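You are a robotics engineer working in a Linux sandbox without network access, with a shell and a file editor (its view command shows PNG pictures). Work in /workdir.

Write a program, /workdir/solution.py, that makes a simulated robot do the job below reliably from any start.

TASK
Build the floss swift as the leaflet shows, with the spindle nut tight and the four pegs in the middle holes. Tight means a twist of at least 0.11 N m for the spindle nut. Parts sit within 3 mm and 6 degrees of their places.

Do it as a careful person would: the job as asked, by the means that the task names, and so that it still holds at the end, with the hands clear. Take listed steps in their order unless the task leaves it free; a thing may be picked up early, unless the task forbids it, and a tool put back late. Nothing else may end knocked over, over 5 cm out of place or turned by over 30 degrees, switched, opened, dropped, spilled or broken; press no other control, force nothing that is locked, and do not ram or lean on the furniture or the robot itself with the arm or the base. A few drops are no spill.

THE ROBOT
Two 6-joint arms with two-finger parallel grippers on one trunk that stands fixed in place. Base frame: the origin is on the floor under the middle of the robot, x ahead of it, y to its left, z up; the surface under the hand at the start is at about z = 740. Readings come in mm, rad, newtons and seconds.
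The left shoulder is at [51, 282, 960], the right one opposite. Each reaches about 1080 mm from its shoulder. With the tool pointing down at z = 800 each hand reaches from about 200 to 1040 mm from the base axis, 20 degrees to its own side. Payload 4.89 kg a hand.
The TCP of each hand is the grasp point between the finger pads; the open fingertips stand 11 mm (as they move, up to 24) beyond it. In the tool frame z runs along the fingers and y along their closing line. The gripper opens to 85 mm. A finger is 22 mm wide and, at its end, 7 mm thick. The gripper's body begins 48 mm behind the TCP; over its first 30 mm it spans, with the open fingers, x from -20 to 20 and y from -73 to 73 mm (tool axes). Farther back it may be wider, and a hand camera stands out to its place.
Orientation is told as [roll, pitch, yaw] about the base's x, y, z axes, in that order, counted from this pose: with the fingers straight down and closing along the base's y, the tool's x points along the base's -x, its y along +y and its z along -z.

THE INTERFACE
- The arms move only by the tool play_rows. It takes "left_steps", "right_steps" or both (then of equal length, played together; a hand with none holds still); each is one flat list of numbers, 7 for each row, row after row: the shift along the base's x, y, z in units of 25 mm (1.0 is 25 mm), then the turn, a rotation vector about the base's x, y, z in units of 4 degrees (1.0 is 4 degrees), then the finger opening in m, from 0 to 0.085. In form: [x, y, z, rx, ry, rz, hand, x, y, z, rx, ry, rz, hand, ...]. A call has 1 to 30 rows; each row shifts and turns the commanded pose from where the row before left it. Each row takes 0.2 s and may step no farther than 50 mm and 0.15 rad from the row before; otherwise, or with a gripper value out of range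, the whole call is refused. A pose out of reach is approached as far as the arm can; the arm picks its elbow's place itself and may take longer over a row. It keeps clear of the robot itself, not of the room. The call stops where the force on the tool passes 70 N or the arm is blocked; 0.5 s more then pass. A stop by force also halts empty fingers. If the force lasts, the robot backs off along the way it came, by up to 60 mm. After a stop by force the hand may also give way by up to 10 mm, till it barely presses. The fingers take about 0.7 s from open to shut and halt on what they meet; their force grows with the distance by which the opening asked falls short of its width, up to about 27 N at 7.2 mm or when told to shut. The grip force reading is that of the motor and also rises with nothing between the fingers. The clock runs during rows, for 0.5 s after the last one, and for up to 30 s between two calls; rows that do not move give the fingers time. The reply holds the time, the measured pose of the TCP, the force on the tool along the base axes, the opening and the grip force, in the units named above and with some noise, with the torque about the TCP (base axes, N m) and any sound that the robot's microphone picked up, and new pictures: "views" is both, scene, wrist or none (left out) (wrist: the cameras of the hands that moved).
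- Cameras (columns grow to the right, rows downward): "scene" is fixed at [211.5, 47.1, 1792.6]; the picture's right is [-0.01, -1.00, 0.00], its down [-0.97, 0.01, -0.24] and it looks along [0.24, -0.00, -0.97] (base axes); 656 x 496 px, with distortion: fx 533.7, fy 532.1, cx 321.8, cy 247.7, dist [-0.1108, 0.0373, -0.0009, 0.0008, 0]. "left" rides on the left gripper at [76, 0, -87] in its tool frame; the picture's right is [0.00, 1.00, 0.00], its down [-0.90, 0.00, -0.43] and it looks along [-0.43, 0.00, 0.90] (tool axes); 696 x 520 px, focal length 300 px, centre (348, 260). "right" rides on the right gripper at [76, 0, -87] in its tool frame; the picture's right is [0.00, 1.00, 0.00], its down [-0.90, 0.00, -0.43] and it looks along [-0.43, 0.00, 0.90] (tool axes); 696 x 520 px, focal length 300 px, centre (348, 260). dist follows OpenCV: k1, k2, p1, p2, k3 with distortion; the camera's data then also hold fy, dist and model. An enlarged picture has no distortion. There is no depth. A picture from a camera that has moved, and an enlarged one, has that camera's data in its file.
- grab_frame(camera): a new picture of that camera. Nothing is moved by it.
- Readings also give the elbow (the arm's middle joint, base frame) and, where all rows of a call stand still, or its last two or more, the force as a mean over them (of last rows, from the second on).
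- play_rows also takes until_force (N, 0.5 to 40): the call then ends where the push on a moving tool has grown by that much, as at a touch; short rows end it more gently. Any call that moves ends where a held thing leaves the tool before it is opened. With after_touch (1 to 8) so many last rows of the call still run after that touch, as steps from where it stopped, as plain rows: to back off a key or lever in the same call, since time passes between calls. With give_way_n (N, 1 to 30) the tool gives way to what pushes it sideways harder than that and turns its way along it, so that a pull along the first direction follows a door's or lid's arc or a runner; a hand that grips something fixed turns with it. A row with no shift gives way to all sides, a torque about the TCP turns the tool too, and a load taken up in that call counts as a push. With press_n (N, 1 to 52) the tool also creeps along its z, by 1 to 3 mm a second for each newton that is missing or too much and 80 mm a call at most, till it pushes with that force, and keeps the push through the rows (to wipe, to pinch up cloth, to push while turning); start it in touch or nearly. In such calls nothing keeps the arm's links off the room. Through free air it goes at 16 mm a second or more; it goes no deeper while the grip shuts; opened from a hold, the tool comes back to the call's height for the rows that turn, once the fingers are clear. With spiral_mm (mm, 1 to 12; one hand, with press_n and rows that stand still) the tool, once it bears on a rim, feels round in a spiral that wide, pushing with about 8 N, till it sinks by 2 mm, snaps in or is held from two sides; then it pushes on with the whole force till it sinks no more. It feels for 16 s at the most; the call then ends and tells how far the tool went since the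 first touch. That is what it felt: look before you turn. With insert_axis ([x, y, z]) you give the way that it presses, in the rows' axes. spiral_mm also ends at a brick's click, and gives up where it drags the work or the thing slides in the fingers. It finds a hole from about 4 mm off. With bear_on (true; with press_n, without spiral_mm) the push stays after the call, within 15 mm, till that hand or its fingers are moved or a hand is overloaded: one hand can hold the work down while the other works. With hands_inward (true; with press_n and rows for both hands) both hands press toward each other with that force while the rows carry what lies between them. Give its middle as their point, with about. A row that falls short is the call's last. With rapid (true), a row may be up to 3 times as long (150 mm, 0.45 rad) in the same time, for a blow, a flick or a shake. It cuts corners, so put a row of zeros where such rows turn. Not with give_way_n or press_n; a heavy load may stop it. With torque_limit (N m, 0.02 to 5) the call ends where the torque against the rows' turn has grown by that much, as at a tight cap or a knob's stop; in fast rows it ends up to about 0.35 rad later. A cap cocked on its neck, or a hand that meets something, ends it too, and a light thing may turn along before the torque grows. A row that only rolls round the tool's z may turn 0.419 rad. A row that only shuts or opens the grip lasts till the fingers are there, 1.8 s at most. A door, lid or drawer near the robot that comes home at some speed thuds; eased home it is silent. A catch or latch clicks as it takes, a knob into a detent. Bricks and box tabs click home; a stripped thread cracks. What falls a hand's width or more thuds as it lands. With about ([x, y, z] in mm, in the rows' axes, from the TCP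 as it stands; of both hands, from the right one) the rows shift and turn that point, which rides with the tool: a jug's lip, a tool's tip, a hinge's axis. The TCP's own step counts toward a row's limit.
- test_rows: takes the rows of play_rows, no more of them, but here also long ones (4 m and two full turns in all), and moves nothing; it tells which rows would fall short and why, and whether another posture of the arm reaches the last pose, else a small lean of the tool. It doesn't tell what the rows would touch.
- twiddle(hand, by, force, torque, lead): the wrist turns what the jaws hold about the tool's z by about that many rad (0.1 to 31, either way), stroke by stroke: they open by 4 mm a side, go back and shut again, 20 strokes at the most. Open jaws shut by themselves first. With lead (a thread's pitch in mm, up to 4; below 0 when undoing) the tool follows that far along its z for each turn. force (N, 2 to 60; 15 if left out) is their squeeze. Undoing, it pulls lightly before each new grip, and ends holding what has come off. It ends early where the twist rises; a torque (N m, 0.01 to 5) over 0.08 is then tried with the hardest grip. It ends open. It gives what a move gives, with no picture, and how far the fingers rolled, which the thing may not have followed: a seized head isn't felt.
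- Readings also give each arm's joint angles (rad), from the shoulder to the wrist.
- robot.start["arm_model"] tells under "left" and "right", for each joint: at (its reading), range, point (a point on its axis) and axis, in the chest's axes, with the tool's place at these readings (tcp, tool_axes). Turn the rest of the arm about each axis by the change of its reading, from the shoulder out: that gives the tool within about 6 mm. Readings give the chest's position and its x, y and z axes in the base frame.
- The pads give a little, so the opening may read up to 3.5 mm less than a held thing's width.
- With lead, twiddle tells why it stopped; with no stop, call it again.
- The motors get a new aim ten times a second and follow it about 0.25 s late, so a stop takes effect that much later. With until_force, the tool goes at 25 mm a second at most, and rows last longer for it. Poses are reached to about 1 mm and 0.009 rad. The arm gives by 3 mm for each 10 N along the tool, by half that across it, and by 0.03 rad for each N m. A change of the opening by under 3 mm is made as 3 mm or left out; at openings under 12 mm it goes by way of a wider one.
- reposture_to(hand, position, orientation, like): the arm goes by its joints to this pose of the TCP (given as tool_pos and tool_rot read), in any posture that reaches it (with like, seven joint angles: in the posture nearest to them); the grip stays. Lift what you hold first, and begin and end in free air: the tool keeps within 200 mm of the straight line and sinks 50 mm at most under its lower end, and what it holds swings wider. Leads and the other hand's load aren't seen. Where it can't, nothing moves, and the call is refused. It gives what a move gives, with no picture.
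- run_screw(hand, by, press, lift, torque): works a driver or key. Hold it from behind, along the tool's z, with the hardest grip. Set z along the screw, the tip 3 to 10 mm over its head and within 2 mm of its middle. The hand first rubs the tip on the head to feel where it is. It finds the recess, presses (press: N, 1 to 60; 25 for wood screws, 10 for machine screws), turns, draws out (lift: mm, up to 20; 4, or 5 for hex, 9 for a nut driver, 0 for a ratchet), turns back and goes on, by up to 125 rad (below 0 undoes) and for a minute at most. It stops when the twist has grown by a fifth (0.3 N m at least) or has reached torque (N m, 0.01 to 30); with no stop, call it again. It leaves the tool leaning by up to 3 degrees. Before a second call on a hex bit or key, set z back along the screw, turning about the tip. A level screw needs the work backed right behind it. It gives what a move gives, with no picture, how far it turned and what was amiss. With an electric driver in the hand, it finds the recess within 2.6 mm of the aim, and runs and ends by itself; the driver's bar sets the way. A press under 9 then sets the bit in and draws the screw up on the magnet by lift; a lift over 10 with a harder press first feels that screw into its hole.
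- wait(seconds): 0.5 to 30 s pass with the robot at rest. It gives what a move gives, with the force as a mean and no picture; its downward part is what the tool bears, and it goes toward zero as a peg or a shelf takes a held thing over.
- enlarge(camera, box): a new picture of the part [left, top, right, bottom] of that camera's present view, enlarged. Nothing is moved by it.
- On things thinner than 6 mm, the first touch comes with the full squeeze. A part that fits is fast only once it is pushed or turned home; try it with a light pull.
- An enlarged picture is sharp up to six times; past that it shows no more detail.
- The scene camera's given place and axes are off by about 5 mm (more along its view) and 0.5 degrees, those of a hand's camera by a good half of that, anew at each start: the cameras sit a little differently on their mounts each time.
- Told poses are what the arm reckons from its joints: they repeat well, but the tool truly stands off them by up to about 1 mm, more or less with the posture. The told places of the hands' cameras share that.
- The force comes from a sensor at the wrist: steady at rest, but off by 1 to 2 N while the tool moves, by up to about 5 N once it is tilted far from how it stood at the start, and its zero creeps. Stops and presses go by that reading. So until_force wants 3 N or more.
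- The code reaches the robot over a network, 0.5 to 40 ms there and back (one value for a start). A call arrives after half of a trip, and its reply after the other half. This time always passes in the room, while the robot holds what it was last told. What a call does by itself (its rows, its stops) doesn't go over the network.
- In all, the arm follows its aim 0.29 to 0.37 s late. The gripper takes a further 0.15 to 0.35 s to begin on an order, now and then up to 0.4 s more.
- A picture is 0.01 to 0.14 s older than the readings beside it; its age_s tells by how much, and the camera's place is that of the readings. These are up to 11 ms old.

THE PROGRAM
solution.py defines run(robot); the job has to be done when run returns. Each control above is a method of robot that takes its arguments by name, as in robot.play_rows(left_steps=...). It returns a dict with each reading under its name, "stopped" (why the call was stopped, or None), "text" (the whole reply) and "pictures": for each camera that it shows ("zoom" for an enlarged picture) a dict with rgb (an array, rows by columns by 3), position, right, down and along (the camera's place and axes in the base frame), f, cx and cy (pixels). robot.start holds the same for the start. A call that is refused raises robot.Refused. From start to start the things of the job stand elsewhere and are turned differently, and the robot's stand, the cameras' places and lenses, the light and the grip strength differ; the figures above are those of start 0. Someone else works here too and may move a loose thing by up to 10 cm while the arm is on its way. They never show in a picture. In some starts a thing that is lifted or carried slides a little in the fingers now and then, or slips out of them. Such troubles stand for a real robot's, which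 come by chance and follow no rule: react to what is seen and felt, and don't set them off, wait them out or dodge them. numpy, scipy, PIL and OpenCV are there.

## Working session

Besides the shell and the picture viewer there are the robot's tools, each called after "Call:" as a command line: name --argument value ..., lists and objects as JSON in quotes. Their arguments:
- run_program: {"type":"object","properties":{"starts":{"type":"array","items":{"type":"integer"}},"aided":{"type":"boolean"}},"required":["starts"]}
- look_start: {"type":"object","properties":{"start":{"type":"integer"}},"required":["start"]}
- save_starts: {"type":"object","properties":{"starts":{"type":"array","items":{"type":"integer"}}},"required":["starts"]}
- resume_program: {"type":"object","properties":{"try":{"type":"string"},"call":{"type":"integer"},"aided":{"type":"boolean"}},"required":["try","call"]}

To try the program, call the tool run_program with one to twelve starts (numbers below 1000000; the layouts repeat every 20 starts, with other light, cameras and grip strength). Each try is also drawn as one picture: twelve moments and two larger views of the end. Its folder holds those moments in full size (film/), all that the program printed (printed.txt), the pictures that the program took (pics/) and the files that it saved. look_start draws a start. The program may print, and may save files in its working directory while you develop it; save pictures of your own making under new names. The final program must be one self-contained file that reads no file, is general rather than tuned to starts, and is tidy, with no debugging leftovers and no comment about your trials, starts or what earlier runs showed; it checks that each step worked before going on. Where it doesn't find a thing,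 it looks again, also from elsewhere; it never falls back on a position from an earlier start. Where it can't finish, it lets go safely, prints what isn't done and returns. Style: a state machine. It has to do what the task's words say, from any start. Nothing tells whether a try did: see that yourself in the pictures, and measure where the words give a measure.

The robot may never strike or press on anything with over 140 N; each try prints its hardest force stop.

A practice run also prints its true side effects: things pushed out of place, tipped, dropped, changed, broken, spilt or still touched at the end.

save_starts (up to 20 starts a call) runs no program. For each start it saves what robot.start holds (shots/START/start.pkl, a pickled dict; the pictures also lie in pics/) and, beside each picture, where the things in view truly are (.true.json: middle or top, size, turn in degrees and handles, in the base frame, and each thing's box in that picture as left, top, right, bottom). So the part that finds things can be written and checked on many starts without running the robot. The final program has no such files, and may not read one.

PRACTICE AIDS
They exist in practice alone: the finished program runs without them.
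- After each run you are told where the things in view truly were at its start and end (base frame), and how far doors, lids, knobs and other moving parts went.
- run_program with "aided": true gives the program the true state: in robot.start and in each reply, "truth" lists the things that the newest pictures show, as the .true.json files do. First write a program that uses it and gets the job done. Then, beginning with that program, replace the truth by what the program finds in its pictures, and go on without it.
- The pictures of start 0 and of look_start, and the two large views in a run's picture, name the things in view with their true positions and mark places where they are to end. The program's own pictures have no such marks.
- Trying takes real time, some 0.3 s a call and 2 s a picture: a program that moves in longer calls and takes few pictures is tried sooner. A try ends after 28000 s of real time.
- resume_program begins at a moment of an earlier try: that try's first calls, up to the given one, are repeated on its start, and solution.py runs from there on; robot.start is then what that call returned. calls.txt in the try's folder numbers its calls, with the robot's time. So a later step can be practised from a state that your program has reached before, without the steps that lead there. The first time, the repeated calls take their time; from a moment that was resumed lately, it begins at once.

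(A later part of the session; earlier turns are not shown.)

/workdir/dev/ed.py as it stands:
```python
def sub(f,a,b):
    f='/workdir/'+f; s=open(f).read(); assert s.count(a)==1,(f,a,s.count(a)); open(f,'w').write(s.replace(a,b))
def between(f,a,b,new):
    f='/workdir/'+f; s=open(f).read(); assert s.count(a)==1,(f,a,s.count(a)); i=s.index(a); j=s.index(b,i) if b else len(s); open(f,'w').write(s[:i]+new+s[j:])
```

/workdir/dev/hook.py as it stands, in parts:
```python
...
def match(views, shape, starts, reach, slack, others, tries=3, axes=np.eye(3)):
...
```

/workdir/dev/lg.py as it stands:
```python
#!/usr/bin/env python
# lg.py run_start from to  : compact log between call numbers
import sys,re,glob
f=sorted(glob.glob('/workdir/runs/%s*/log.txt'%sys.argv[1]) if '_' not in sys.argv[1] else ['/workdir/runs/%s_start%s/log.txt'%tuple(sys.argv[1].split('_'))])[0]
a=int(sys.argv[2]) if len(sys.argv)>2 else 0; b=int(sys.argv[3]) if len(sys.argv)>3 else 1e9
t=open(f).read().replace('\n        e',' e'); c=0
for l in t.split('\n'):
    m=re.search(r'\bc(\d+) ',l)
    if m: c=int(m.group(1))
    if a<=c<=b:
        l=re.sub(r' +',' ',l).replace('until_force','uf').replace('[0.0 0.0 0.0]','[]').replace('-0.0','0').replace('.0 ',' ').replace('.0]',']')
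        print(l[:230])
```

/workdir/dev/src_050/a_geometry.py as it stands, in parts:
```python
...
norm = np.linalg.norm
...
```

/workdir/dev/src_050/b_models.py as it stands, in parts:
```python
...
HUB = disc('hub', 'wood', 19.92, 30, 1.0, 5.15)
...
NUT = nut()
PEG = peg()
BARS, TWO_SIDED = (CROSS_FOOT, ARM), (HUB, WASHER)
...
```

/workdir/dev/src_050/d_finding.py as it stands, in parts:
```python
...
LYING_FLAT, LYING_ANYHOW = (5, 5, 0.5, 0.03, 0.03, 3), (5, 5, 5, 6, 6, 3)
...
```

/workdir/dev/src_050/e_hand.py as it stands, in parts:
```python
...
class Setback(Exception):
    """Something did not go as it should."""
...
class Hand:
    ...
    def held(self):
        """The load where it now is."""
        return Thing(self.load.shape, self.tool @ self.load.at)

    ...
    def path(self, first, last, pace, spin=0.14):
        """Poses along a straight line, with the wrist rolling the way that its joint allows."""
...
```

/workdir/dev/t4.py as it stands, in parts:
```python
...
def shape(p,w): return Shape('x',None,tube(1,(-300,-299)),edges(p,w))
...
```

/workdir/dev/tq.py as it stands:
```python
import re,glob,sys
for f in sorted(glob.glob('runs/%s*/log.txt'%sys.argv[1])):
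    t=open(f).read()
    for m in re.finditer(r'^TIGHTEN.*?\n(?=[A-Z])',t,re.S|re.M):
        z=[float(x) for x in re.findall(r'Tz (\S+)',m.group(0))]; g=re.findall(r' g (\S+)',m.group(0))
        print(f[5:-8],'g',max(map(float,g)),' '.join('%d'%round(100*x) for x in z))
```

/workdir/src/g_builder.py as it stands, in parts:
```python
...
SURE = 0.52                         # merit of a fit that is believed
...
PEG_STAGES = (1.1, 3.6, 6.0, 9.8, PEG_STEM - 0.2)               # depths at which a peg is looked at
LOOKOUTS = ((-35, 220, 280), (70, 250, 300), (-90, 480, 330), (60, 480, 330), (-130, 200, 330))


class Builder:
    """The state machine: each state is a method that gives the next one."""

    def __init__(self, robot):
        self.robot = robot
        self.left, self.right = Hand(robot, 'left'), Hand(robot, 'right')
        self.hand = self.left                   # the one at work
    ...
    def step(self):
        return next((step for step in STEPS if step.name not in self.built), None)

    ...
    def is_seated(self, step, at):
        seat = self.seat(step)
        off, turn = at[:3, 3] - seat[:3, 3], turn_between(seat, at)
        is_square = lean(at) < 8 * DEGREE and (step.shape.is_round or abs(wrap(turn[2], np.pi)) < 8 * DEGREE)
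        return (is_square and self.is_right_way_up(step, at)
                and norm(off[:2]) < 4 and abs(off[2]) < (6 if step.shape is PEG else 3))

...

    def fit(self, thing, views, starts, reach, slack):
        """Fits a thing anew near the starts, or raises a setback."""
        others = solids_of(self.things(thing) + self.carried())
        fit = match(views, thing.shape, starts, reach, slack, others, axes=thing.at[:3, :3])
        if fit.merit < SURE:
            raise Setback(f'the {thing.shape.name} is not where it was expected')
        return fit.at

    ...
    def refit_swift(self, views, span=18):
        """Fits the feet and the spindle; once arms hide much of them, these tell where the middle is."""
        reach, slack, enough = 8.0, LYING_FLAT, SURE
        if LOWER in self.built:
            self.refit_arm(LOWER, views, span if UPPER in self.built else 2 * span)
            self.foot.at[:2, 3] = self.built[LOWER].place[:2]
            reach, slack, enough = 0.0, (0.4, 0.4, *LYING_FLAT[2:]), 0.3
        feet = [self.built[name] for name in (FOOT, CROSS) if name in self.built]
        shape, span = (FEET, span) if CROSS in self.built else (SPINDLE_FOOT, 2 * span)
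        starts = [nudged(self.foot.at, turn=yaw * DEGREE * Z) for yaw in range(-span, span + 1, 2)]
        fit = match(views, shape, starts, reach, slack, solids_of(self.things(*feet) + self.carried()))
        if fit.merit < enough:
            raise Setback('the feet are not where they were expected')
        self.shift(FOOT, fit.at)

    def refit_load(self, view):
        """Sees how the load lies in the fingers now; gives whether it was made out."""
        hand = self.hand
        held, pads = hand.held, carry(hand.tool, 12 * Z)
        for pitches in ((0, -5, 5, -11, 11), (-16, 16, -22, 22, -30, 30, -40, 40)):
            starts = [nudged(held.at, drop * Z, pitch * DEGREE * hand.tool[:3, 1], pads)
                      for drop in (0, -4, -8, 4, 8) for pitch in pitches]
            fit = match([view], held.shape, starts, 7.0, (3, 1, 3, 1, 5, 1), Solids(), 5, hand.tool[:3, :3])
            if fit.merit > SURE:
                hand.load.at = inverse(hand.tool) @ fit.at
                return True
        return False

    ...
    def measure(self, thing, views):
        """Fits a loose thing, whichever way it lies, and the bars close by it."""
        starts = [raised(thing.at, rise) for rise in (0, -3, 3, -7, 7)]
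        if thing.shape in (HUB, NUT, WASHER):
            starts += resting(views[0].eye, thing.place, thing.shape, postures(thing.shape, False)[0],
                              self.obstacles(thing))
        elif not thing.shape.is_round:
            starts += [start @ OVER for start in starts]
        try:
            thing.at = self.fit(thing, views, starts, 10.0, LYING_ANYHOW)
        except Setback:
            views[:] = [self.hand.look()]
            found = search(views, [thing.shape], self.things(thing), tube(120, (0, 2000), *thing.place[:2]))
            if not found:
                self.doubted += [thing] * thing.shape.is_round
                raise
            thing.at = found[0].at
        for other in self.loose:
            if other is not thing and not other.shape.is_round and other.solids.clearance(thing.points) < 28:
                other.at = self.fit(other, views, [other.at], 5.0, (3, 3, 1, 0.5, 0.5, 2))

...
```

Call:
resume_program --try "runs/052_start1017" --call 248 --aided true

```text
start 1017: the program ran to its end; ended at 417 s after 58 calls; force stops 0; side effects: none; picture: runs/053_start1017/film.png
truly, at the start (base frame, mm): cross foot middle [695.0, 245.0, 758.0], turned 0.0 degrees; wooden hub middle [845.0, -256.0, 764.0], turned 88.0 degrees; nylon washer middle [690.0, -225.0, 760.0], turned -90.0 degrees; nylon washer middle [770.0, -225.0, 760.0], turned -90.0 degrees; swift arm middle [703.0, 315.0, 757.0], turned 0.0 degrees; swift arm middle [703.0, 380.0, 757.0], turned 0.0 degrees; swift peg middle [605.0, -145.0, 790.0], turned -90.0 degrees; swift peg middle [665.0, -145.0, 790.0], turned -90.0 degrees; swift peg middle [725.0, -145.0, 790.0], turned -90.0 degrees; swift peg middle [785.0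, -145.0, 790.0], turned -90.0 degrees; spindle nut middle [576.0, -344.0, 747.0], turned -20.0 degrees; spindle foot middle [700.0, 50.0, 791.0], turned -90.0 degrees; floss swift board middle [695.0, 50.0, 752.0], turned -90.0 degrees; swift leaflet middle [981.0, 135.0, 873.0], turned -92.0 degrees
truly, at the end (base frame, mm): cross foot middle [701.0, 50.0, 758.0], turned 0.0 degrees; wooden hub middle [700.0, 50.0, 782.0], turned 84.0 degrees; nylon washer middle [700.0, 50.0, 820.0], turned -89.0 degrees; swift arm middle [700.0, 50.0, 810.0], turned 91.0 degrees; swift arm middle [700.0, 50.0, 810.0], turned 1.0 degrees; swift peg middle [605.0, -145.0, 790.0], turned -90.0 degrees; swift peg middle [665.0, -145.0, 790.0], turned -90.0 degrees; swift peg middle [725.0, -145.0, 790.0], turned -90.0 degrees; swift peg middle [785.0, -145.0, 790.0], turned -90.0 degrees; spindle nut middle [700.0, 50.0, 831.0], turned 54.0 degrees; folded teal t-shirt middle [740.0, -675.0, 771.0], turned -89.0 degrees; folded teal t-shirt middle [750.0, -671.0, 750.0], turned -91.0 degrees
The floss swift is built.
```

```bash
cd /workdir; python dev/tq.py 053; dev/lg.py 053_1017 | sed -n '/TURN_BACK/,$p' | cut -c1-210
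```

```text
053_start1017 g 22.4 1 0 -1 0 1 3 2 2 2 2 2 3 4 6 10 12 14 16 13 6 14 16 16 17 -1 0 -1 -1 -1 -2 4 5 16 20 18 -1
TURN_BACK (spindle nut) c280 t397 wall 120
 m1 arm v [281] merit 0.94 seen 235 [699.7 50.2 810.5] tilt [0 0.1] up yaw 84.8 d [-1.2 0.7 0.8] err [-0.3 0.2 0.5] 0.18s
 m2 feet v [281] merit 0.73 seen 151 [699.6 50.3 758.2] tilt [-0.1 0] up yaw 83.4 d [-0.2 0 0.4] err [-0.4 0.3 0.2] 0.14s
 c282 t398.7 r n2 [700.5 49.7 853] [-0.2 -0.1 164.4] F [0.4 -0.4 -0.7] Tz 02 o 25.6 g 21.8 e [-0.4 0.1 -1] [0.2 0.1 0.2]
 TRUE before [('cross foo', -6.0, [700.0, 50.0, 761]), ('swift arm', 85.0, [700.0, 50.0, 813]), ('swift arm', -6.0, [700.0, 50.0, 813]), ('spindle n', 48.0, [700.0, 50.0, 835])]
 c283 t400.2 r n4 [700.6 49.7 853.6] [-0.2 -0.1 170.7] F [0.1 0.2 -4.8] Tz 01 o 25.6 g 22.1 e [-0.3 0 -0.4] [0.2 0.1 0]
 TRUE after [('cross foo', 0.0, [700.0, 50.0, 762]), ('swift arm', 91.0, [700.0, 50.0, 814]), ('swift arm', 1.0, [700.0, 50.0, 814]), ('spindle n', 54.0, [700.0, 50.0, 835])]
 c284 t401.2 r n2 [701 49.5 849.7] [-0.2 -0.1 170.6] F [-0.1 0.9 -2.2] Tz 01 o 25.6 g 22.1 e [0.1 -0.2 -0.3] [0.2 0.1 -0.1]
 m3 arm v [285] merit 0.94 seen 235 [700.2 49.8 810.1] tilt [0 0.1] up yaw 91.1 d [0.6 -0.5 0] err [0.2 -0.2 0.1] 0.14s
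 m4 feet v [285] merit 0.72 seen 151 [700.2 49.9 758] tilt [-0.1 0] up yaw 89.6 d [0 0.1 -0.2] err [-0.8 -0.1 0] 0.10s
 TRUE end [('cross foo', 0.0, [701.0, 50.0, 758]), ('swift arm', 91.0, [700.0, 50.0, 810]), ('swift arm', 1.0, [700.0, 50.0, 810]), ('spindle n', 54.0, [700.0, 50.0, 831])]
RELEASE (spindle nut) c285 t401 wall 134
 c286 t403.6 r n1 [700.9 49.5 849.7] [-0.2 -0.1 170.6] F [-0.3 -0.2 -0.2] Tz 0.00 o 39.2 g 0.1 e [0 -0.2 -0.3] [0.2 0.1 -0.1]
 c287 t404.8 r n3 [700.7 49.6 877.2] [-0.2 -0.1 170.6] F [-0.1 -0.3 -0.4] Tz 02 o 39.2 g 0.1 e [-0.2 0.1 0.2] []
 m5 spindle nut v [288] merit 0.74 seen 43 [701.3 49.6 833] tilt [0 -1.4] up yaw 89.7 d [1.1 -0.3 2] err [1.3 -0.4 2] 0.06s
SURVEY (first peg) c288 t405 wall 138
 c289 t410.1 r n23 [661.4 -170.2 1020.1] [0.4 0.2 0] F [-0.3 0 -0.5] Tz 02 o 85.2 g 0.1 e [0.8 -0.1 0.1] [0.4 0.2 0]
 c290 t412.1 l n6 [661.2 269.9 1020] [-0.3 0.4 0.2] F [0.1 0.6 -0.7] Tz 01 o 84.8 g 0.1 e [0.6 0 0] [-0.3 0.4 0.2]
 m6 arm v [291, 292] merit 0.92 seen 520 [700.5 50.2 810.4] tilt [0.1 -0.1] up yaw 91.1 d [0.3 0.3 0.5] err [0.5 0.2 0.4] 0.36s
 m7 feet v [291, 292] merit 0.76 seen 383 [700.8 50.1 758.7] tilt [-0.1 0] up yaw 89.9 d [0.3 -0.1 0.7] err [-0.2 0.1 0.7] 0.28s
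 m8 peg v [291, 292] merit 0.11 seen 172 [600.6 49.2 848.3] tilt [-0.4 0.6] up yaw -178.9 d [-2.1 0.9 4.7] err [-4.4 194.2 58.3] 0.06s
 m9 peg v [291, 292] merit 0.27 seen 167 [799.6 52.7 846] tilt [1.1 -2.5] up yaw -178.9 d [1 0.7 1.6] err [14.6 197.7 56] 0.07s
 m10 peg v [291, 292] merit 0.25 seen 130 [696.9 149.3 852.6] tilt [-2.1 -1.7] up yaw 91.1 d [-2 1.3 8.5] err [-28.1 294.3 62.6] 0.05s
 m11 peg v [291, 292] merit 0.24 seen 125 [699.3 -46.5 848.9] tilt [1.2 1.7] up yaw 91.1 d [-3.3 1.4 5.2] err [-25.7 98.5 58.9] 0.05s
 search v [291, 292] 4 0.8s peg[606 -144 790]0 peg[666 -144 790]0 peg[789 -144 789]2 peg[728 -144 790]3
FINISH (first peg) c292 t412 wall 146
 c293 t415.6 l n6 [615.5 480.3 1040] [-0.4 0.4 0.3] F [0.5 0.3 0.1] Tz 01 o 84.8 g 0.2 e [-0.1 0.4 0] [-0.4 0.4 0.3]
 c294 t417.4 r n6 [615.4 -380.5 1040.5] [0.2 0 0.1] F [-0.3 -0.2 -0.6] Tz 02 o 85.2 g 0.1 e [-0.2 -0.4 0.5] [0.2 0 0.1]
END t417 wall 149
```

```bash
cd /workdir; python - <<'E'
import glob,re,collections,numpy as np
D=collections.defaultdict(list)
for f in sorted(glob.glob('runs/05[02]_*/log.txt')+glob.glob('runs/039_*/log.txt')):
    st=''
    for l in open(f):
        m=re.match(r'([A-Z_]+) \((.*?)\)',l)
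        if m: st=m.group(1); nm=m.group(2)
        m=re.match(r'\s+m(\d+) (.*?) v .* tilt \[(.*?)\].* d \[(.*?)\] err \[(.*?)\]',l)
        if m and st=='RELEASE': D[m.group(2)].append(list(map(float,(m.group(4)+' '+m.group(3)).split())))
np.set_printoptions(precision=1,suppress=True)
for k,v in D.items():
    v=np.array(v); print(k,len(v),'dz',np.percentile(v[:,2],[0,10,50,90,100]),'dxy max %.1f'%np.hypot(v[:,0],v[:,1]).max(),'tilt max %.1f'%np.hypot(v[:,3],v[:,4]).max())
E
dev/lg.py 052_1010 | grep -B14 -A8 'SETBACK' | cut -c1-200; grep -n -B1 -A1 enlarge runs/051_start1018/calls.txt | sed -n 1,0p; ls runs/051_start1018/pics | head -30 | tr '\n' ' '
```

```text
cross foot 23 dz [-1.2 -1.  -0.7 -0.1  0.4] dxy max 1.4 tilt max 0.7
hub 22 dz [0.9 1.  1.3 1.5 1.7] dxy max 0.9 tilt max 0.2
washer 45 dz [-0.4 -0.1  0.6  1.   1.2] dxy max 0.9 tilt max 0.5
arm 46 dz [-0.8 -0.4  0.1  0.8  1.1] dxy max 0.9 tilt max 0.8
spindle nut 23 dz [0.6 0.8 1.5 2.2 2.5] dxy max 1.0 tilt max 1.7
peg 80 dz [-0.9 -0.6 -0.3  0.   0.3] dxy max 1.1 tilt max 0.5
CHOOSE (upper arm) c98 t139 wall 200
APPROACH (upper arm) c98 t139 wall 200
 c99 t142.5 l n15 [541.3 284.4 814.5] [0.1 0.1 0.3] F [0.3 -0.3 0.4] Tz 02 o 52 g 0.2 e [-0.8 -0.3 -0.2] [0.1 0.1 0.1]
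 m21 arm v [100] merit 0.09 seen 98 [503 338.5 750.6] tilt [1.5 0.4] dn yaw 0.4 d [1 8.9 -6.1] err [-3 75.5 -6.4] 0.07s
 search v [101] 1 9.3s arm[564 267 810]94
 choice ('cost 3.4 room 5.0', '[601.4 267.5 808.1]', 'yaw 0 pitch 21 open 38') 0.03s
 c103 t154.5 l n9 [600.8 267.6 846] [-5.2 21.3 -1.2] F [] Tz 01 o 38.1 g 0.1 e [-0.6 0.1 -0.1] [-0.1 -0.2 0.1]
 m22 arm v [101, 104] merit 0.56 seen 220 [564.5 267.3 810.5] tilt [85.2 0.9] dn yaw -1.2 d [1 0 0.1] err [57.5 35.3 53.5] 0.13s
 choice ('cost 3.4 room 5.0', '[602.4 267.6 808.5]', 'yaw 0 pitch 21 open 38') 0.02s
PICK (upper arm) c105 t154 wall 224
 c106 t156.7 l n6 [602.2 266.8 834.6] [-5.2 21.3 -1.2] F [0.2 0.4 -0.3] Tz 0.00 o 38.1 g 0.1 e [-0.2 -0.8 0.1] [-0.1 0.3 0.1]
 c107 t159.2 l n9 [602.7 266.9 809] [-5.2 21.3 -1.2] F [0.2 0.2 -0.7] Tz 01 o 38.1 g 0 uf e [0.3 -0.7 0.6] [-0.1 0.3 0.1]
 c108 t160.7 l n1 [602.7 266.9 809] [-5.2 21.3 -1.2] F [-0.1 -0.1 -0.7] Tz 01 o 0 g 21.1 e [0.3 -0.7 0.6] [-0.1 0.3 0.1]
 c109 t162.4 l n1 [602.7 267 808.5] [-5.2 21.3 -1.2] F [0 0 -0.5] Tz 04 o 38.1 g 0.1 e [0.3 -0.6 0.1] [-0.1 0.3 0.1]
SETBACK the fingers did not shut on the part
RECOVER (upper arm) c109 t162 wall 229
 c111 t165.7 l n8 [602.4 267.2 921.5] [-5.2 21.3 -1.2] F [0.1 0 -0.8] Tz 05 o 38.1 g 0 e [0 -0.4 -0.4] [-0.1 0.3 0.1]
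SURVEY (upper arm) c111 t166 wall 231
 c112 t167.4 l n5 [460.3 219.1 1019.9] [0.2 0.1 -0.1] F [0.8 -0.3 -0.1] Tz 02 o 85.2 g 0.1 e [0 -0.4 -0.1] [0.2 0.1 -0.1]
 c113 t169.3 r n6 [459.7 -220.2 1019.6] [0 0.1 0.1] F [0.2 0.2 0.2] Tz 0.01 o 85.2 g 0 e [-0.6 0.3 -0.4] [0 0.1 0.1]
 m23 arm v [114, 115] merit 0.91 seen 616 [500.6 -0.9 809.5] tilt [-0.1 0] up yaw 90.4 d [1 -0.8 0.6] err [-0.4 -0.9 -0.5] 2.68s
 m24 feet v [114, 115] merit 0.75 seen 421 [500.4 -0.8 757.3] tilt [-0.1 0.1] up yaw 90 d [-0.2 0.1 0.5] err [0.4 -0.8 -0.7] 0.30s
 search v [114, 115] 7 3.6s arm[506 231 757]179 washer[571 -276 760]2 peg[405 -195 791]0 peg[465 -195 791]0 peg[526 -195 790]0 peg[587 -195 790]2
2-2 4.3 s play_rows
000_left.json 000_left.png 000_right.json 000_right.png 000_scene.json 000_scene.png 003_zoom.json 003_zoom.png 004_left.json 004_left.png 005_zoom.json 005_zoom.png 006_right.json 006_right.png 007_left.json 007_left.png 008_right.json 008_right.png 012_left.json 012_left.png 013_right.json 013_right.png 017_zoom.json 017_zoom.png 020_zoom.json 020_zoom.png 030_zoom.json 030_zoom.png 031_left.json 031_left.png 
```

```bash
cd /workdir; python - <<'E'
import glob,re,collections,numpy as np
T=collections.defaultdict(list);F=collections.defaultdict(list)
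for f in sorted(glob.glob('runs/03[69]_*/log.txt')+glob.glob('runs/0[45]*/log.txt')):
    st=''
    for l in open(f):
        m=re.match(r'([A-Z_]+) \((.*?)\)',l)
        if m: st=m.group(1)
        m=re.match(r'\s+m(\d+) (arm|cross foot) v \[(.*?)\] merit ([\d.]+) seen (\d+).* err \[(.*?)\]',l)
        if m and (st in('APPROACH','HAND_OVER') or st=='ALIGN' and ',' not in m.group(3)) and float(m.group(4))>.5:
            e=np.linalg.norm(list(map(float,m.group(6).split())))
            (T if e<3 else F)[st].append((float(m.group(4)),round(e,1),f[5:17],m.group(1)))
for st in T:
    print(st,'true',len(T[st]),sorted(T[st])[:8]); print('   false',len(F[st]),sorted(F[st])[::-1][:14])
E
sed -n 36,75p runs/051_start1018/calls.txt | tr '\n' ';'; ls runs/051_start1018/pics/*.png | sed -n 14,32p | xargs -n1 basename | tr '\n' ' '
```

```text
APPROACH true 493 [(0.67, np.float64(2.9), '044_start230', '47'), (0.68, np.float64(1.2), '044_start231', '5'), (0.7, np.float64(0.8), '044_start231', '41'), (0.7, np.float64(2.0), '042_start220', '1'), (0.71, np.float64(0.7), '044_start231', '11'), (0.71, np.float64(0.9), '042_start225', '31'), (0.72, np.float64(0.6), '042_start225', '34'), (0.72, np.float64(0.7), '039_start204', '18')]
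   false 15 [(0.81, np.float64(8.5), '044_start229', '48'), (0.81, np.float64(8.0), '044_start229', '50'), (0.77, np.float64(8.9), '044_start229', '52'), (0.71, np.float64(10.3), '044_start228', '44'), (0.7, np.float64(7.9), '044_start230', '37'), (0.64, np.float64(14.4), '042_start221', '14'), (0.57, np.float64(5.7), '044_start228', '45'), (0.57, np.float64(3.5), '044_start229', '54'), (0.56, np.float64(86.1), '052_start101', '22'), (0.56, np.float64(38.0), '044_start230', '72'), (0.55, np.float64(63.9), '044_start230', '68'), (0.55, np.float64(3.5), '044_start230', '46'), (0.52, np.float64(80.7), '044_start229', '83'), (0.52, np.float64(9.9), '044_start228', '29')]
ALIGN true 133 [(0.69, np.float64(0.5), '044_start231', '16'), (0.69, np.float64(0.6), '050_start306', '3'), (0.69, np.float64(1.0), '039_start202', '3'), (0.69, np.float64(1.0), '040_start217', '3'), (0.7, np.float64(0.7), '039_start203', '3'), (0.7, np.float64(0.7), '042_start221', '16'), (0.71, np.float64(0.8), '039_start208', '3'), (0.71, np.float64(0.8), '050_start307', '3')]
   false 6 [(0.54, np.float64(25.1), '049_start228', '3'), (0.53, np.float64(26.5), '044_start228', '86'), (0.53, np.float64(26.5), '044_start228', '82'), (0.53, np.float64(24.6), '044_start228', '78'), (0.52, np.float64(26.7), '044_start228', '91'), (0.51, np.float64(26.9), '044_start228', '90')]
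HAND_OVER true 19 [(0.71, np.float64(1.0), '044_start228', '42'), (0.8, np.float64(1.0), '044_start229', '56'), (0.81, np.float64(0.9), '044_start230', '48'), (0.81, np.float64(1.2), '043_start223', '4'), (0.82, np.float64(0.3), '044_start229', '6'), (0.82, np.float64(1.3), '044_start226', '6'), (0.83, np.float64(1.3), '044_start229', '12'), (0.83, np.float64(1.6), '044_start228', '46')]
   false 0 []
36 56.2 s play_rows;37 56.2 s enlarge;38 57.0 s test_rows;39 60.5 s play_rows;40 60.5 s enlarge;41 61.6 s test_rows;42 61.6 s test_rows;43 65.9 s play_rows;44 65.9 s enlarge;45 67.0 s test_rows;46 67.0 s test_rows;47 68.9 s play_rows;48 71.3 s play_rows;49 73.4 s play_rows;50 75.1 s play_rows;51 75.1 s test_rows;52 80.6 s play_rows;53 80.6 s enlarge;54 80.6 s grab_frame;55 81.0 s test_rows;56 82.9 s play_rows;57 84.0 s play_rows;58 85.0 s play_rows;59 90.4 s play_rows;60 91.7 s play_rows;61 93.5 s play_rows;62 93.6 s enlarge;63 94.6 s wait;64 96.1 s play_rows;65 98.2 s play_rows;66 100.0 s play_rows;67 100.0 s grab_frame;68 100.0 s grab_frame;69 106.5 s play_rows;70 109.0 s play_rows;71 109.0 s enlarge;72 111.9 s play_rows;73 112.0 s enlarge;74 112.5 s test_rows;75 114.2 s play_rows;030_zoom.png 031_left.png 040_zoom.png 044_zoom.png 048_zoom.png 053_zoom.png 064_zoom.png 065_right.png 074_zoom.png 080_right.png 081_left.png 085_zoom.png 087_zoom.png 091_zoom.png 101_zoom.png 102_right.png 112_zoom.png 116_zoom.png 119_zoom.png 
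```

```bash
cd /workdir; python - <<'E'
import cv2,numpy as np
ims=[cv2.resize(cv2.imread('runs/051_start1018/pics/%s.png'%n),(464,346)) for n in ('064_zoom','074_zoom','087_zoom')]
cv2.imwrite('pics/m.png',np.hstack(ims))
E
sed -n 75,100p runs/051_start1018/calls.txt | tr '\n' ';'; cat runs/051_start1018/printed.txt
```

```text
75 114.2 s play_rows;76 114.2 s enlarge;77 115.2 s test_rows;78 116.7 s play_rows;79 119.2 s play_rows;80 121.1 s play_rows;81 122.7 s play_rows;82 122.7 s test_rows;83 127.8 s play_rows;84 127.8 s enlarge;85 127.9 s grab_frame;86 128.2 s test_rows;87 129.8 s play_rows;88 130.9 s play_rows;89 131.9 s play_rows;90 133.0 s play_rows;91 136.4 s play_rows;92 137.9 s play_rows;93 139.3 s play_rows;94 139.3 s enlarge;95 142.5 s play_rows;96 145.0 s play_rows;97 145.0 s enlarge;98 145.1 s test_rows;99 146.2 s play_rows;100 146.2 s enlarge;hub: the hub is not seated
The floss swift is built.
```

View /workdir/pics/m.png

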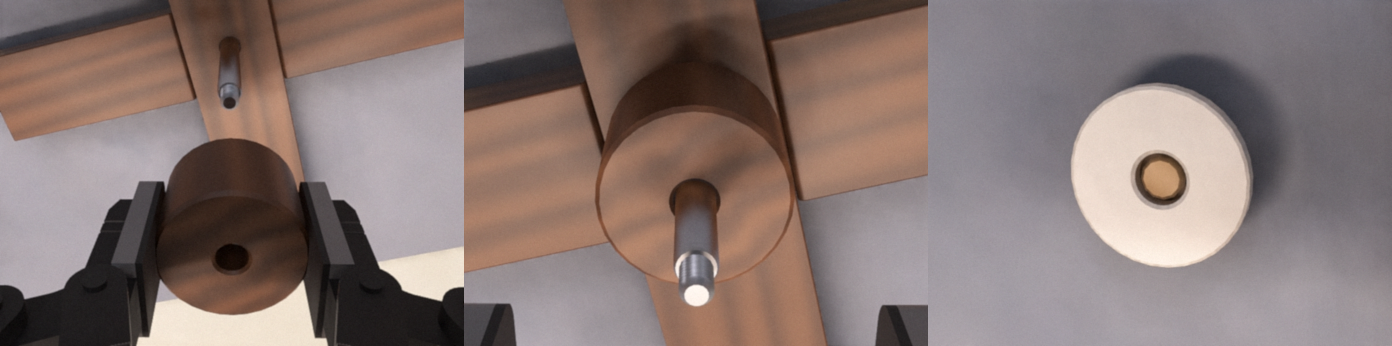

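```bash
cd /workdir; cat > dev/t.py <<'E'
import sys; sys.path.insert(0,'dev')
from ed import *
g='src/g_builder.py'
sub(g,"abs(off[2]) < (6 if step.shape is PEG else 3))","abs(off[2]) < {PEG: 6, HUB: 4, NUT: 4}.get(step.shape, 3))")
sub(g,"""(-130, 200, 330))


class Builder:""","""(-130, 200, 330))


def sure_of(shape):
    \"\"\"The merit to ask of a part that may lie anyhow; a bar's long edges fit in many wrong poses too.\"\"\"
    return 0.6 if shape in BARS else SURE


class Builder:""")
sub(g,"def fit(self, thing, views, starts, reach, slack):","def fit(self, thing, views, starts, reach, slack, enough=SURE):")
sub(g,"""        if fit.merit < SURE:
            raise Setback(f'the {thing.shape.name} is not where""","""        if fit.merit < enough:
            raise Setback(f'the {thing.shape.name} is not where""")
sub(g,"            if fit.merit > SURE:\n","            if fit.merit > sure_of(held.shape):\n")
sub(g,"self.fit(thing, views, starts, 10.0, LYING_ANYHOW)","self.fit(thing, views, starts, 10.0, LYING_ANYHOW, sure_of(thing.shape))")
E
python dev/t.py; dev/mk.sh; cp -r src dev/src_054
```

```text
1884 solution.py
```

Call:
run_program --starts '[310,311,312,313,314,315,316,317,318,319]' --aided true

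```text
start 310: the program ran to its end; ended at 563 s after 498 calls; force stops 0; side effects: none; picture: runs/054_start310/film.png
truly, at the start (base frame, mm): cross foot middle [495.0, 195.0, 758.0], turned 0.0 degrees; wooden hub middle [392.0, -345.0, 764.0], turned 55.0 degrees; nylon washer middle [490.0, -275.0, 760.0], turned -90.0 degrees; nylon washer middle [570.0, -275.0, 760.0], turned -90.0 degrees; swift arm middle [503.0, 265.0, 757.0], turned 0.0 degrees; swift arm middle [503.0, 330.0, 757.0], turned 0.0 degrees; swift peg middle [405.0, -195.0, 790.0], turned -90.0 degrees; swift peg middle [465.0, -195.0, 790.0], turned -90.0 degrees; swift peg middle [525.0, -195.0, 790.0], turned -90.0 degrees; swift peg middle [585.0, -195.0, 790.0], turned -90.0 degrees; spindle nut middle [444.0, -278.0, 756.0], turned -139.0 degrees; spindle foot middle [500.0, 0.0, 791.0], turned -90.0 degrees; swift leaflet middle [816.0, -56.0, 873.0], turned -94.0 degrees; floss swift board middle [495.0, 0.0, 752.0], turned -90.0 degrees
truly, at the end (base frame, mm): cross foot middle [500.0, 0.0, 758.0], turned 0.0 degrees; wooden hub middle [501.0, 0.0, 782.0], turned 55.0 degrees; nylon washer middle [500.0, 0.0, 820.0], turned -93.0 degrees; swift arm middle [501.0, 0.0, 810.0], turned -90.0 degrees; swift arm middle [500.0, 0.0, 810.0], turned 0.0 degrees; swift peg middle [500.0, -98.0, 843.0], turned -90.0 degrees; swift peg middle [402.0, 0.0, 843.0], turned 0.0 degrees; swift peg middle [501.0, 98.0, 843.0], turned -90.0 degrees; swift peg middle [598.0, 0.0, 843.0], turned 0.0 degrees; spindle nut middle [500.0, 0.0, 831.0], turned -141.0 degrees; folded teal t-shirt middle [540.0, -725.0, 771.0], turned -89.0 degrees; folded teal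 t-shirt middle [550.0, -721.0, 750.0], turned -91.0 degrees
The floss swift is built.

start 311: the program ran to its end; ended at 563 s after 484 calls; force stops 0; side effects: none; picture: runs/054_start311/film.png
truly, at the start (base frame, mm): cross foot middle [545.0, 195.0, 758.0], turned 0.0 degrees; wooden hub middle [558.0, -395.0, 755.0], turned -147.0 degrees; nylon washer middle [540.0, -275.0, 760.0], turned -90.0 degrees; nylon washer middle [620.0, -275.0, 760.0], turned -90.0 degrees; swift arm middle [558.0, 394.0, 748.0], turned -177.0 degrees; swift arm middle [553.0, 330.0, 757.0], turned 0.0 degrees; swift peg middle [455.0, -195.0, 790.0], turned -90.0 degrees; swift peg middle [515.0, -195.0, 790.0], turned -90.0 degrees; swift peg middle [575.0, -195.0, 790.0], turned -90.0 degrees; swift peg middle [635.0, -195.0, 790.0], turned -90.0 degrees; spindle nut middle [425.0, -368.0, 756.0], turned 78.0 degrees; spindle foot middle [550.0, 0.0, 791.0], turned -90.0 degrees; swift leaflet middle [825.0, 14.0, 873.0], turned -90.0 degrees; floss swift board middle [545.0, 0.0, 752.0], turned -90.0 degrees
truly, at the end (base frame, mm): cross foot middle [551.0, 0.0, 758.0], turned 0.0 degrees; wooden hub middle [552.0, 0.0, 782.0], turned -151.0 degrees; nylon washer middle [552.0, 0.0, 820.0], turned -90.0 degrees; swift arm middle [552.0, 0.0, 810.0], turned -91.0 degrees; swift arm middle [552.0, 0.0, 810.0], turned -1.0 degrees; swift peg middle [454.0, 1.0, 843.0], turned -1.0 degrees; swift peg middle [553.0, 98.0, 843.0], turned -91.0 degrees; swift peg middle [551.0, -98.0, 843.0], turned -90.0 degrees; swift peg middle [650.0, -1.0, 843.0], turned 0.0 degrees; spindle nut middle [552.0, 0.0, 831.0], turned 81.0 degrees;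 folded teal t-shirt middle [590.0, -725.0, 771.0], turned -89.0 degrees; folded teal t-shirt middle [600.0, -721.0, 750.0], turned -91.0 degrees
The floss swift is built.

start 312: the program ran to its end; ended at 530 s after 433 calls; force stops 0; side effects: none; picture: runs/054_start312/film.png
truly, at the start (base frame, mm): cross foot middle [445.0, 345.0, 758.0], turned 0.0 degrees; wooden hub middle [624.0, -117.0, 755.0], turned 128.0 degrees; nylon washer middle [440.0, -125.0, 760.0], turned -90.0 degrees; nylon washer middle [520.0, -125.0, 760.0], turned -90.0 degrees; swift arm middle [453.0, 415.0, 757.0], turned 0.0 degrees; swift arm middle [453.0, 480.0, 757.0], turned 0.0 degrees; swift peg middle [355.0, -45.0, 790.0], turned -90.0 degrees; swift peg middle [415.0, -45.0, 790.0], turned -90.0 degrees; swift peg middle [475.0, -45.0, 790.0], turned -90.0 degrees; swift peg middle [535.0, -45.0, 790.0], turned -90.0 degrees; spindle nut middle [347.0, -161.0, 756.0], turned 90.0 degrees; swift leaflet middle [783.0, 123.0, 873.0], turned -85.0 degrees; spindle foot middle [450.0, 150.0, 791.0], turned -90.0 degrees; floss swift board middle [445.0, 150.0, 752.0], turned -90.0 degrees
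truly, at the end (base frame, mm): cross foot middle [451.0, 151.0, 758.0], turned 0.0 degrees; wooden hub middle [451.0, 151.0, 782.0], turned 128.0 degrees; nylon washer middle [451.0, 151.0, 820.0], turned -90.0 degrees; swift arm middle [451.0, 151.0, 810.0], turned -90.0 degrees; swift arm middle [451.0, 150.0, 810.0], turned 0.0 degrees; swift peg middle [353.0, 150.0, 843.0], turned 169.0 degrees; swift peg middle [450.0, 248.0, 843.0], turned -90.0 degrees; swift peg middle [452.0, 53.0, 843.0], turned -89.0 degrees; swift peg middle [549.0, 151.0, 843.0], turned 180.0 degrees; spindle nut middle [451.0, 151.0, 831.0], turned 75.0 degrees; folded teal t-shirt middle [490.0, -575.0, 771.0], turned -89.0 degrees; folded teal t-shirt middle [500.0, -571.0, 750.0], turned -91.0 degrees
The floss swift is built.

start 313: the program ran to its end; ended at 610 s after 524 calls; force stops 0; side effects: none; picture: runs/054_start313/film.png
truly, at the start (base frame, mm): cross foot middle [395.0, 245.0, 758.0], turned 0.0 degrees; wooden hub middle [497.0, -338.0, 760.0], turned 136.0 degrees; nylon washer middle [390.0, -225.0, 760.0], turned -90.0 degrees; nylon washer middle [470.0, -225.0, 760.0], turned -90.0 degrees; swift arm middle [403.0, 315.0, 757.0], turned 0.0 degrees; swift arm middle [403.0, 380.0, 757.0], turned 0.0 degrees; swift peg middle [305.0, -145.0, 790.0], turned -90.0 degrees; swift peg middle [365.0, -145.0, 790.0], turned -90.0 degrees; swift peg middle [425.0, -145.0, 790.0], turned -90.0 degrees; swift peg middle [485.0, -145.0, 790.0], turned -90.0 degrees; spindle nut middle [339.0, -254.0, 756.0], turned -142.0 degrees; swift leaflet middle [698.0, 155.0, 873.0], turned -97.0 degrees; spindle foot middle [400.0, 50.0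, 791.0], turned -90.0 degrees; floss swift board middle [395.0, 50.0, 752.0], turned -90.0 degrees
truly, at the end (base frame, mm): cross foot middle [400.0, 49.0, 758.0], turned 1.0 degrees; wooden hub middle [400.0, 49.0, 782.0], turned -157.0 degrees; nylon washer middle [400.0, 49.0, 820.0], turned -94.0 degrees; swift arm middle [400.0, 49.0, 810.0], turned 91.0 degrees; swift arm middle [400.0, 49.0, 810.0], turned 1.0 degrees; swift peg middle [302.0, 48.0, 843.0], turned -162.0 degrees; swift peg middle [398.0, 147.0, 843.0], turned -89.0 degrees; swift peg middle [498.0, 52.0, 843.0], turned -179.0 degrees; swift peg middle [401.0, -49.0, 843.0], turned -86.0 degrees; spindle nut middle [400.0, 49.0, 831.0], turned -142.0 degrees; folded teal t-shirt middle [440.0, -675.0, 771.0], turned -89.0 degrees; folded teal t-shirt middle [450.0, -671.0, 750.0], turned -91.0 degrees
cross foot: stopped in row 5 (left hand): the held thing left the tool; the commanded pose is now the measured one
The floss swift is built.

start 314: the program ran to its end; ended at 640 s after 556 calls; force stops 0; side effects: none; picture: runs/054_start314/film.png
truly, at the start (base frame, mm): cross foot middle [595.0, 295.0, 758.0], turned 0.0 degrees; wooden hub middle [456.0, -244.0, 764.0], turned -4.0 degrees; nylon washer middle [590.0, -175.0, 760.0], turned -90.0 degrees; nylon washer middle [670.0, -175.0, 760.0], turned -90.0 degrees; swift arm middle [603.0, 515.0, 748.0], turned 5.0 degrees; swift arm middle [603.0, 430.0, 757.0], turned 0.0 degrees; swift peg middle [505.0, -95.0, 790.0], turned -90.0 degrees; swift peg middle [565.0, -95.0, 790.0], turned -90.0 degrees; swift peg middle [625.0, -95.0, 790.0], turned -90.0 degrees; swift peg middle [685.0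, -95.0, 790.0], turned -90.0 degrees; spindle nut middle [524.0, -167.0, 756.0], turned 18.0 degrees; spindle foot middle [600.0, 100.0, 791.0], turned -90.0 degrees; floss swift board middle [595.0, 100.0, 752.0], turned -90.0 degrees
truly, at the end (base frame, mm): cross foot middle [601.0, 101.0, 758.0], turned 0.0 degrees; wooden hub middle [601.0, 101.0, 782.0], turned -5.0 degrees; nylon washer middle [601.0, 101.0, 820.0], turned -86.0 degrees; swift arm middle [601.0, 101.0, 810.0], turned 90.0 degrees; swift arm middle [601.0, 101.0, 810.0], turned 1.0 degrees; swift peg middle [503.0, 99.0, 843.0], turned 0.0 degrees; swift peg middle [601.0, 199.0, 843.0], turned -90.0 degrees; swift peg middle [602.0, 2.0, 843.0], turned -89.0 degrees; swift peg middle [699.0, 102.0, 843.0], turned 1.0 degrees; spindle nut middle [601.0, 101.0, 831.0], turned 32.0 degrees; folded teal t-shirt middle [640.0, -625.0, 771.0], turned -89.0 degrees; folded teal t-shirt middle [650.0, -621.0, 750.0], turned -91.0 degrees
The floss swift is built.

start 315: the program ran to its end; ended at 535 s after 442 calls; force stops 0; side effects: none; picture: runs/054_start315/film.png
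truly, at the start (base frame, mm): cross foot middle [395.0, 345.0, 758.0], turned 0.0 degrees; wooden hub middle [511.0, -187.0, 764.0], turned 67.0 degrees; nylon washer middle [390.0, -125.0, 760.0], turned -90.0 degrees; nylon washer middle [470.0, -125.0, 760.0], turned -90.0 degrees; swift arm middle [403.0, 415.0, 757.0], turned 0.0 degrees; swift arm middle [403.0, 480.0, 757.0], turned 0.0 degrees; swift peg middle [305.0, -45.0, 790.0], turned -90.0 degrees; swift peg middle [365.0, -45.0, 790.0], turned -90.0 degrees; swift peg middle [425.0, -45.0, 790.0], turned -90.0 degrees; swift peg middle [485.0, -45.0, 790.0], turned -90.0 degrees; spindle nut middle [310.0, -215.0, 756.0], turned -159.0 degrees; swift leaflet middle [708.0, 234.0, 873.0], turned -100.0 degrees; teal t-shirt middle [815.0, -406.0, 768.0], its own corners (two of the hem, then the upper outer ends) [[752.0, -388.0, 742.0], [781.0, -475.0, 742.0], [811.0, -502.0, 741.0], [771.0, -324.0, 741.0]], the middle of its top edge [915.0, -427.0, 742.0], 20% lying open
truly, at the end (base frame, mm): cross foot middle [401.0, 149.0, 758.0], turned 0.0 degrees; wooden hub middle [401.0, 149.0, 782.0], turned 65.0 degrees; nylon washer middle [401.0, 150.0, 820.0], turned -90.0 degrees; swift arm middle [401.0, 149.0, 810.0], turned 91.0 degrees; swift arm middle [401.0, 149.0, 810.0], turned 1.0 degrees; swift peg middle [303.0, 148.0, 843.0], turned -179.0 degrees; swift peg middle [399.0, 247.0, 843.0], turned -89.0 degrees; swift peg middle [402.0, 51.0, 843.0], turned -89.0 degrees; swift peg middle [499.0, 151.0, 843.0], turned -180.0 degrees; spindle nut middle [401.0, 149.0, 831.0], turned -158.0 degrees; folded teal t-shirt middle [440.0, -575.0, 771.0], turned -89.0 degrees; folded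 teal t-shirt middle [450.0, -571.0, 750.0], turned -91.0 degrees
The floss swift is built.

start 316: the program ran to its end; ended at 534 s after 448 calls; force stops 0; side effects: none; picture: runs/054_start316/film.png
truly, at the start (base frame, mm): cross foot middle [595.0, 245.0, 758.0], turned 0.0 degrees; wooden hub middle [455.0, -279.0, 764.0], turned -157.0 degrees; nylon washer middle [590.0, -225.0, 760.0], turned -90.0 degrees; nylon washer middle [670.0, -225.0, 760.0], turned -90.0 degrees; swift arm middle [603.0, 315.0, 757.0], turned 0.0 degrees; swift arm middle [603.0, 380.0, 757.0], turned 0.0 degrees; swift peg middle [505.0, -145.0, 790.0], turned -90.0 degrees; swift peg middle [565.0, -145.0, 790.0], turned -90.0 degrees; swift peg middle [625.0, -145.0, 790.0], turned -90.0 degrees; swift peg middle [685.0, -145.0, 790.0], turned -90.0 degrees; spindle nut middle [523.0, -349.0, 747.0], turned -90.0 degrees; spindle foot middle [600.0, 50.0, 791.0], turned -90.0 degrees; floss swift board middle [595.0, 50.0, 752.0], turned -90.0 degrees; swift leaflet middle [939.0, 48.0, 873.0], turned -82.0 degrees
truly, at the end (base frame, mm): cross foot middle [601.0, 50.0, 758.0], turned 0.0 degrees; wooden hub middle [601.0, 50.0, 782.0], turned -160.0 degrees; nylon washer middle [601.0, 50.0, 820.0], turned -90.0 degrees; swift arm middle [601.0, 51.0, 810.0], turned 90.0 degrees; swift arm middle [601.0, 51.0, 810.0], turned 1.0 degrees; swift peg middle [503.0, 49.0, 843.0], turned -179.0 degrees; swift peg middle [600.0, 149.0, 843.0], turned -86.0 degrees; swift peg middle [602.0, -47.0, 843.0], turned -90.0 degrees; swift peg middle [699.0, 52.0, 843.0], turned 180.0 degrees; spindle nut middle [601.0, 50.0, 831.0], turned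 -150.0 degrees; folded teal t-shirt middle [640.0, -674.0, 771.0], turned -89.0 degrees; folded teal t-shirt middle [650.0, -670.0, 750.0], turned -91.0 degrees
The floss swift is built.

start 317: the program ran to its end; ended at 627 s after 516 calls; force stops 0; side effects: none; picture: runs/054_start317/film.png
truly, at the start (base frame, mm): cross foot middle [695.0, 245.0, 758.0], turned 0.0 degrees; wooden hub middle [845.0, -256.0, 764.0], turned 88.0 degrees; nylon washer middle [690.0, -225.0, 760.0], turned -90.0 degrees; nylon washer middle [770.0, -225.0, 760.0], turned -90.0 degrees; swift arm middle [703.0, 315.0, 757.0], turned 0.0 degrees; swift arm middle [703.0, 380.0, 757.0], turned 0.0 degrees; swift peg middle [605.0, -145.0, 790.0], turned -90.0 degrees; swift peg middle [665.0, -145.0, 790.0], turned -90.0 degrees; swift peg middle [725.0, -145.0, 790.0], turned -90.0 degrees; swift peg middle [785.0, -145.0, 790.0], turned -90.0 degrees; spindle nut middle [576.0, -344.0, 747.0], turned -20.0 degrees; spindle foot middle [700.0, 50.0, 791.0], turned -90.0 degrees; floss swift board middle [695.0, 50.0, 752.0], turned -90.0 degrees; swift leaflet middle [981.0, 135.0, 873.0], turned -92.0 degrees
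truly, at the end (base frame, mm): cross foot middle [700.0, 50.0, 758.0], turned 0.0 degrees; wooden hub middle [701.0, 50.0, 782.0], turned 78.0 degrees; nylon washer middle [701.0, 50.0, 820.0], turned -90.0 degrees; swift arm middle [701.0, 50.0, 810.0], turned 91.0 degrees; swift arm middle [701.0, 50.0, 810.0], turned 2.0 degrees; swift peg middle [603.0, 47.0, 843.0], turned -178.0 degrees; swift peg middle [698.0, 148.0, 843.0], turned -102.0 degrees; swift peg middle [703.0, -48.0, 843.0], turned -88.0 degrees; swift peg middle [799.0, 53.0, 843.0], turned -178.0 degrees; spindle nut middle [700.0, 50.0, 831.0], turned 56.0 degrees; folded teal t-shirt middle [740.0, -675.0, 771.0], turned -89.0 degrees; folded teal t-shirt middle [750.0, -671.0, 750.0], turned -91.0 degrees
hub: stopped in row 10 (right hand): the held thing left the tool; the commanded pose is now the measured one
The floss swift is built.

start 318: the program ran to its end; ended at 527 s after 435 calls; force stops 0; side effects: none; picture: runs/054_start318/film.png
truly, at the start (base frame, mm): cross foot middle [445.0, 345.0, 758.0], turned 0.0 degrees; wooden hub middle [390.0, -96.0, 764.0], turned 95.0 degrees; nylon washer middle [440.0, -125.0, 760.0], turned -90.0 degrees; nylon washer middle [520.0, -125.0, 760.0], turned -90.0 degrees; swift arm middle [453.0, 415.0, 757.0], turned 0.0 degrees; swift arm middle [453.0, 480.0, 757.0], turned 0.0 degrees; swift peg middle [355.0, -45.0, 790.0], turned -90.0 degrees; swift peg middle [415.0, -45.0, 790.0], turned -90.0 degrees; swift peg middle [475.0, -45.0, 790.0], turned -90.0 degrees; swift peg middle [535.0, -45.0, 790.0], turned -90.0 degrees; spindle nut middle [344.0, -215.0, 756.0], turned 0.0 degrees; spindle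 foot middle [450.0, 150.0, 791.0], turned -90.0 degrees; floss swift board middle [445.0, 150.0, 752.0], turned -90.0 degrees; swift leaflet middle [778.0, 74.0, 873.0], turned -104.0 degrees
truly, at the end (base frame, mm): cross foot middle [451.0, 150.0, 758.0], turned 0.0 degrees; wooden hub middle [450.0, 150.0, 782.0], turned 21.0 degrees; nylon washer middle [451.0, 150.0, 820.0], turned -91.0 degrees; swift arm middle [451.0, 150.0, 810.0], turned -90.0 degrees; swift arm middle [451.0, 150.0, 810.0], turned 0.0 degrees; swift peg middle [352.0, 150.0, 843.0], turned 180.0 degrees; swift peg middle [450.0, 248.0, 843.0], turned -91.0 degrees; swift peg middle [451.0, 52.0, 843.0], turned -90.0 degrees; swift peg middle [549.0, 150.0, 843.0], turned 0.0 degrees; spindle nut middle [450.0, 150.0, 831.0], turned -1.0 degrees; folded teal t-shirt middle [490.0, -575.0, 771.0], turned -89.0 degrees; folded teal t-shirt middle [500.0, -571.0, 750.0], turned -91.0 degrees
The floss swift is built.

start 319: the program ran to its end; ended at 539 s after 444 calls; force stops 0; side effects: none; picture: runs/054_start319/film.png
truly, at the start (base frame, mm): cross foot middle [395.0, 245.0, 758.0], turned 0.0 degrees; wooden hub middle [528.0, -234.0, 764.0], turned 87.0 degrees; nylon washer middle [390.0, -225.0, 760.0], turned -90.0 degrees; nylon washer middle [470.0, -225.0, 760.0], turned -90.0 degrees; swift arm middle [403.0, 315.0, 757.0], turned 0.0 degrees; swift arm middle [403.0, 380.0, 757.0], turned 0.0 degrees; swift peg middle [305.0, -145.0, 790.0], turned -90.0 degrees; swift peg middle [365.0, -145.0, 790.0], turned -90.0 degrees; swift peg middle [425.0, -145.0, 790.0], turned -90.0 degrees; swift peg middle [485.0, -145.0, 790.0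], turned -90.0 degrees; spindle nut middle [244.0, -234.0, 756.0], turned 17.0 degrees; swift leaflet middle [734.0, 3.0, 873.0], turned -108.0 degrees; spindle foot middle [400.0, 50.0, 791.0], turned -90.0 degrees; floss swift board middle [395.0, 50.0, 752.0], turned -90.0 degrees; teal t-shirt middle [815.0, -506.0, 768.0], its own corners (two of the hem, then the upper outer ends) [[752.0, -488.0, 742.0], [781.0, -575.0, 742.0], [811.0, -602.0, 741.0], [771.0, -423.0, 741.0]], the middle of its top edge [915.0, -527.0, 742.0], 20% lying open; folded teal t-shirt middle [440.0, -675.0, 771.0], turned -89.0 degrees
truly, at the end (base frame, mm): cross foot middle [400.0, 50.0, 758.0], turned 0.0 degrees; wooden hub middle [401.0, 50.0, 782.0], turned 87.0 degrees; nylon washer middle [401.0, 50.0, 820.0], turned -91.0 degrees; swift arm middle [400.0, 50.0, 810.0], turned -90.0 degrees; swift arm middle [400.0, 50.0, 810.0], turned 0.0 degrees; swift peg middle [302.0, 50.0, 843.0], turned -180.0 degrees; swift peg middle [400.0, 148.0, 843.0], turned -90.0 degrees; swift peg middle [401.0, -48.0, 843.0], turned -89.0 degrees; swift peg middle [499.0, 51.0, 843.0], turned -176.0 degrees; spindle nut middle [400.0, 50.0, 831.0], turned 17.0 degrees; folded teal t-shirt middle [440.0, -675.0, 771.0], turned -89.0 degrees; folded teal t-shirt middle [450.0, -670.0, 750.0], turned -91.0 degrees
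The floss swift is built.
```

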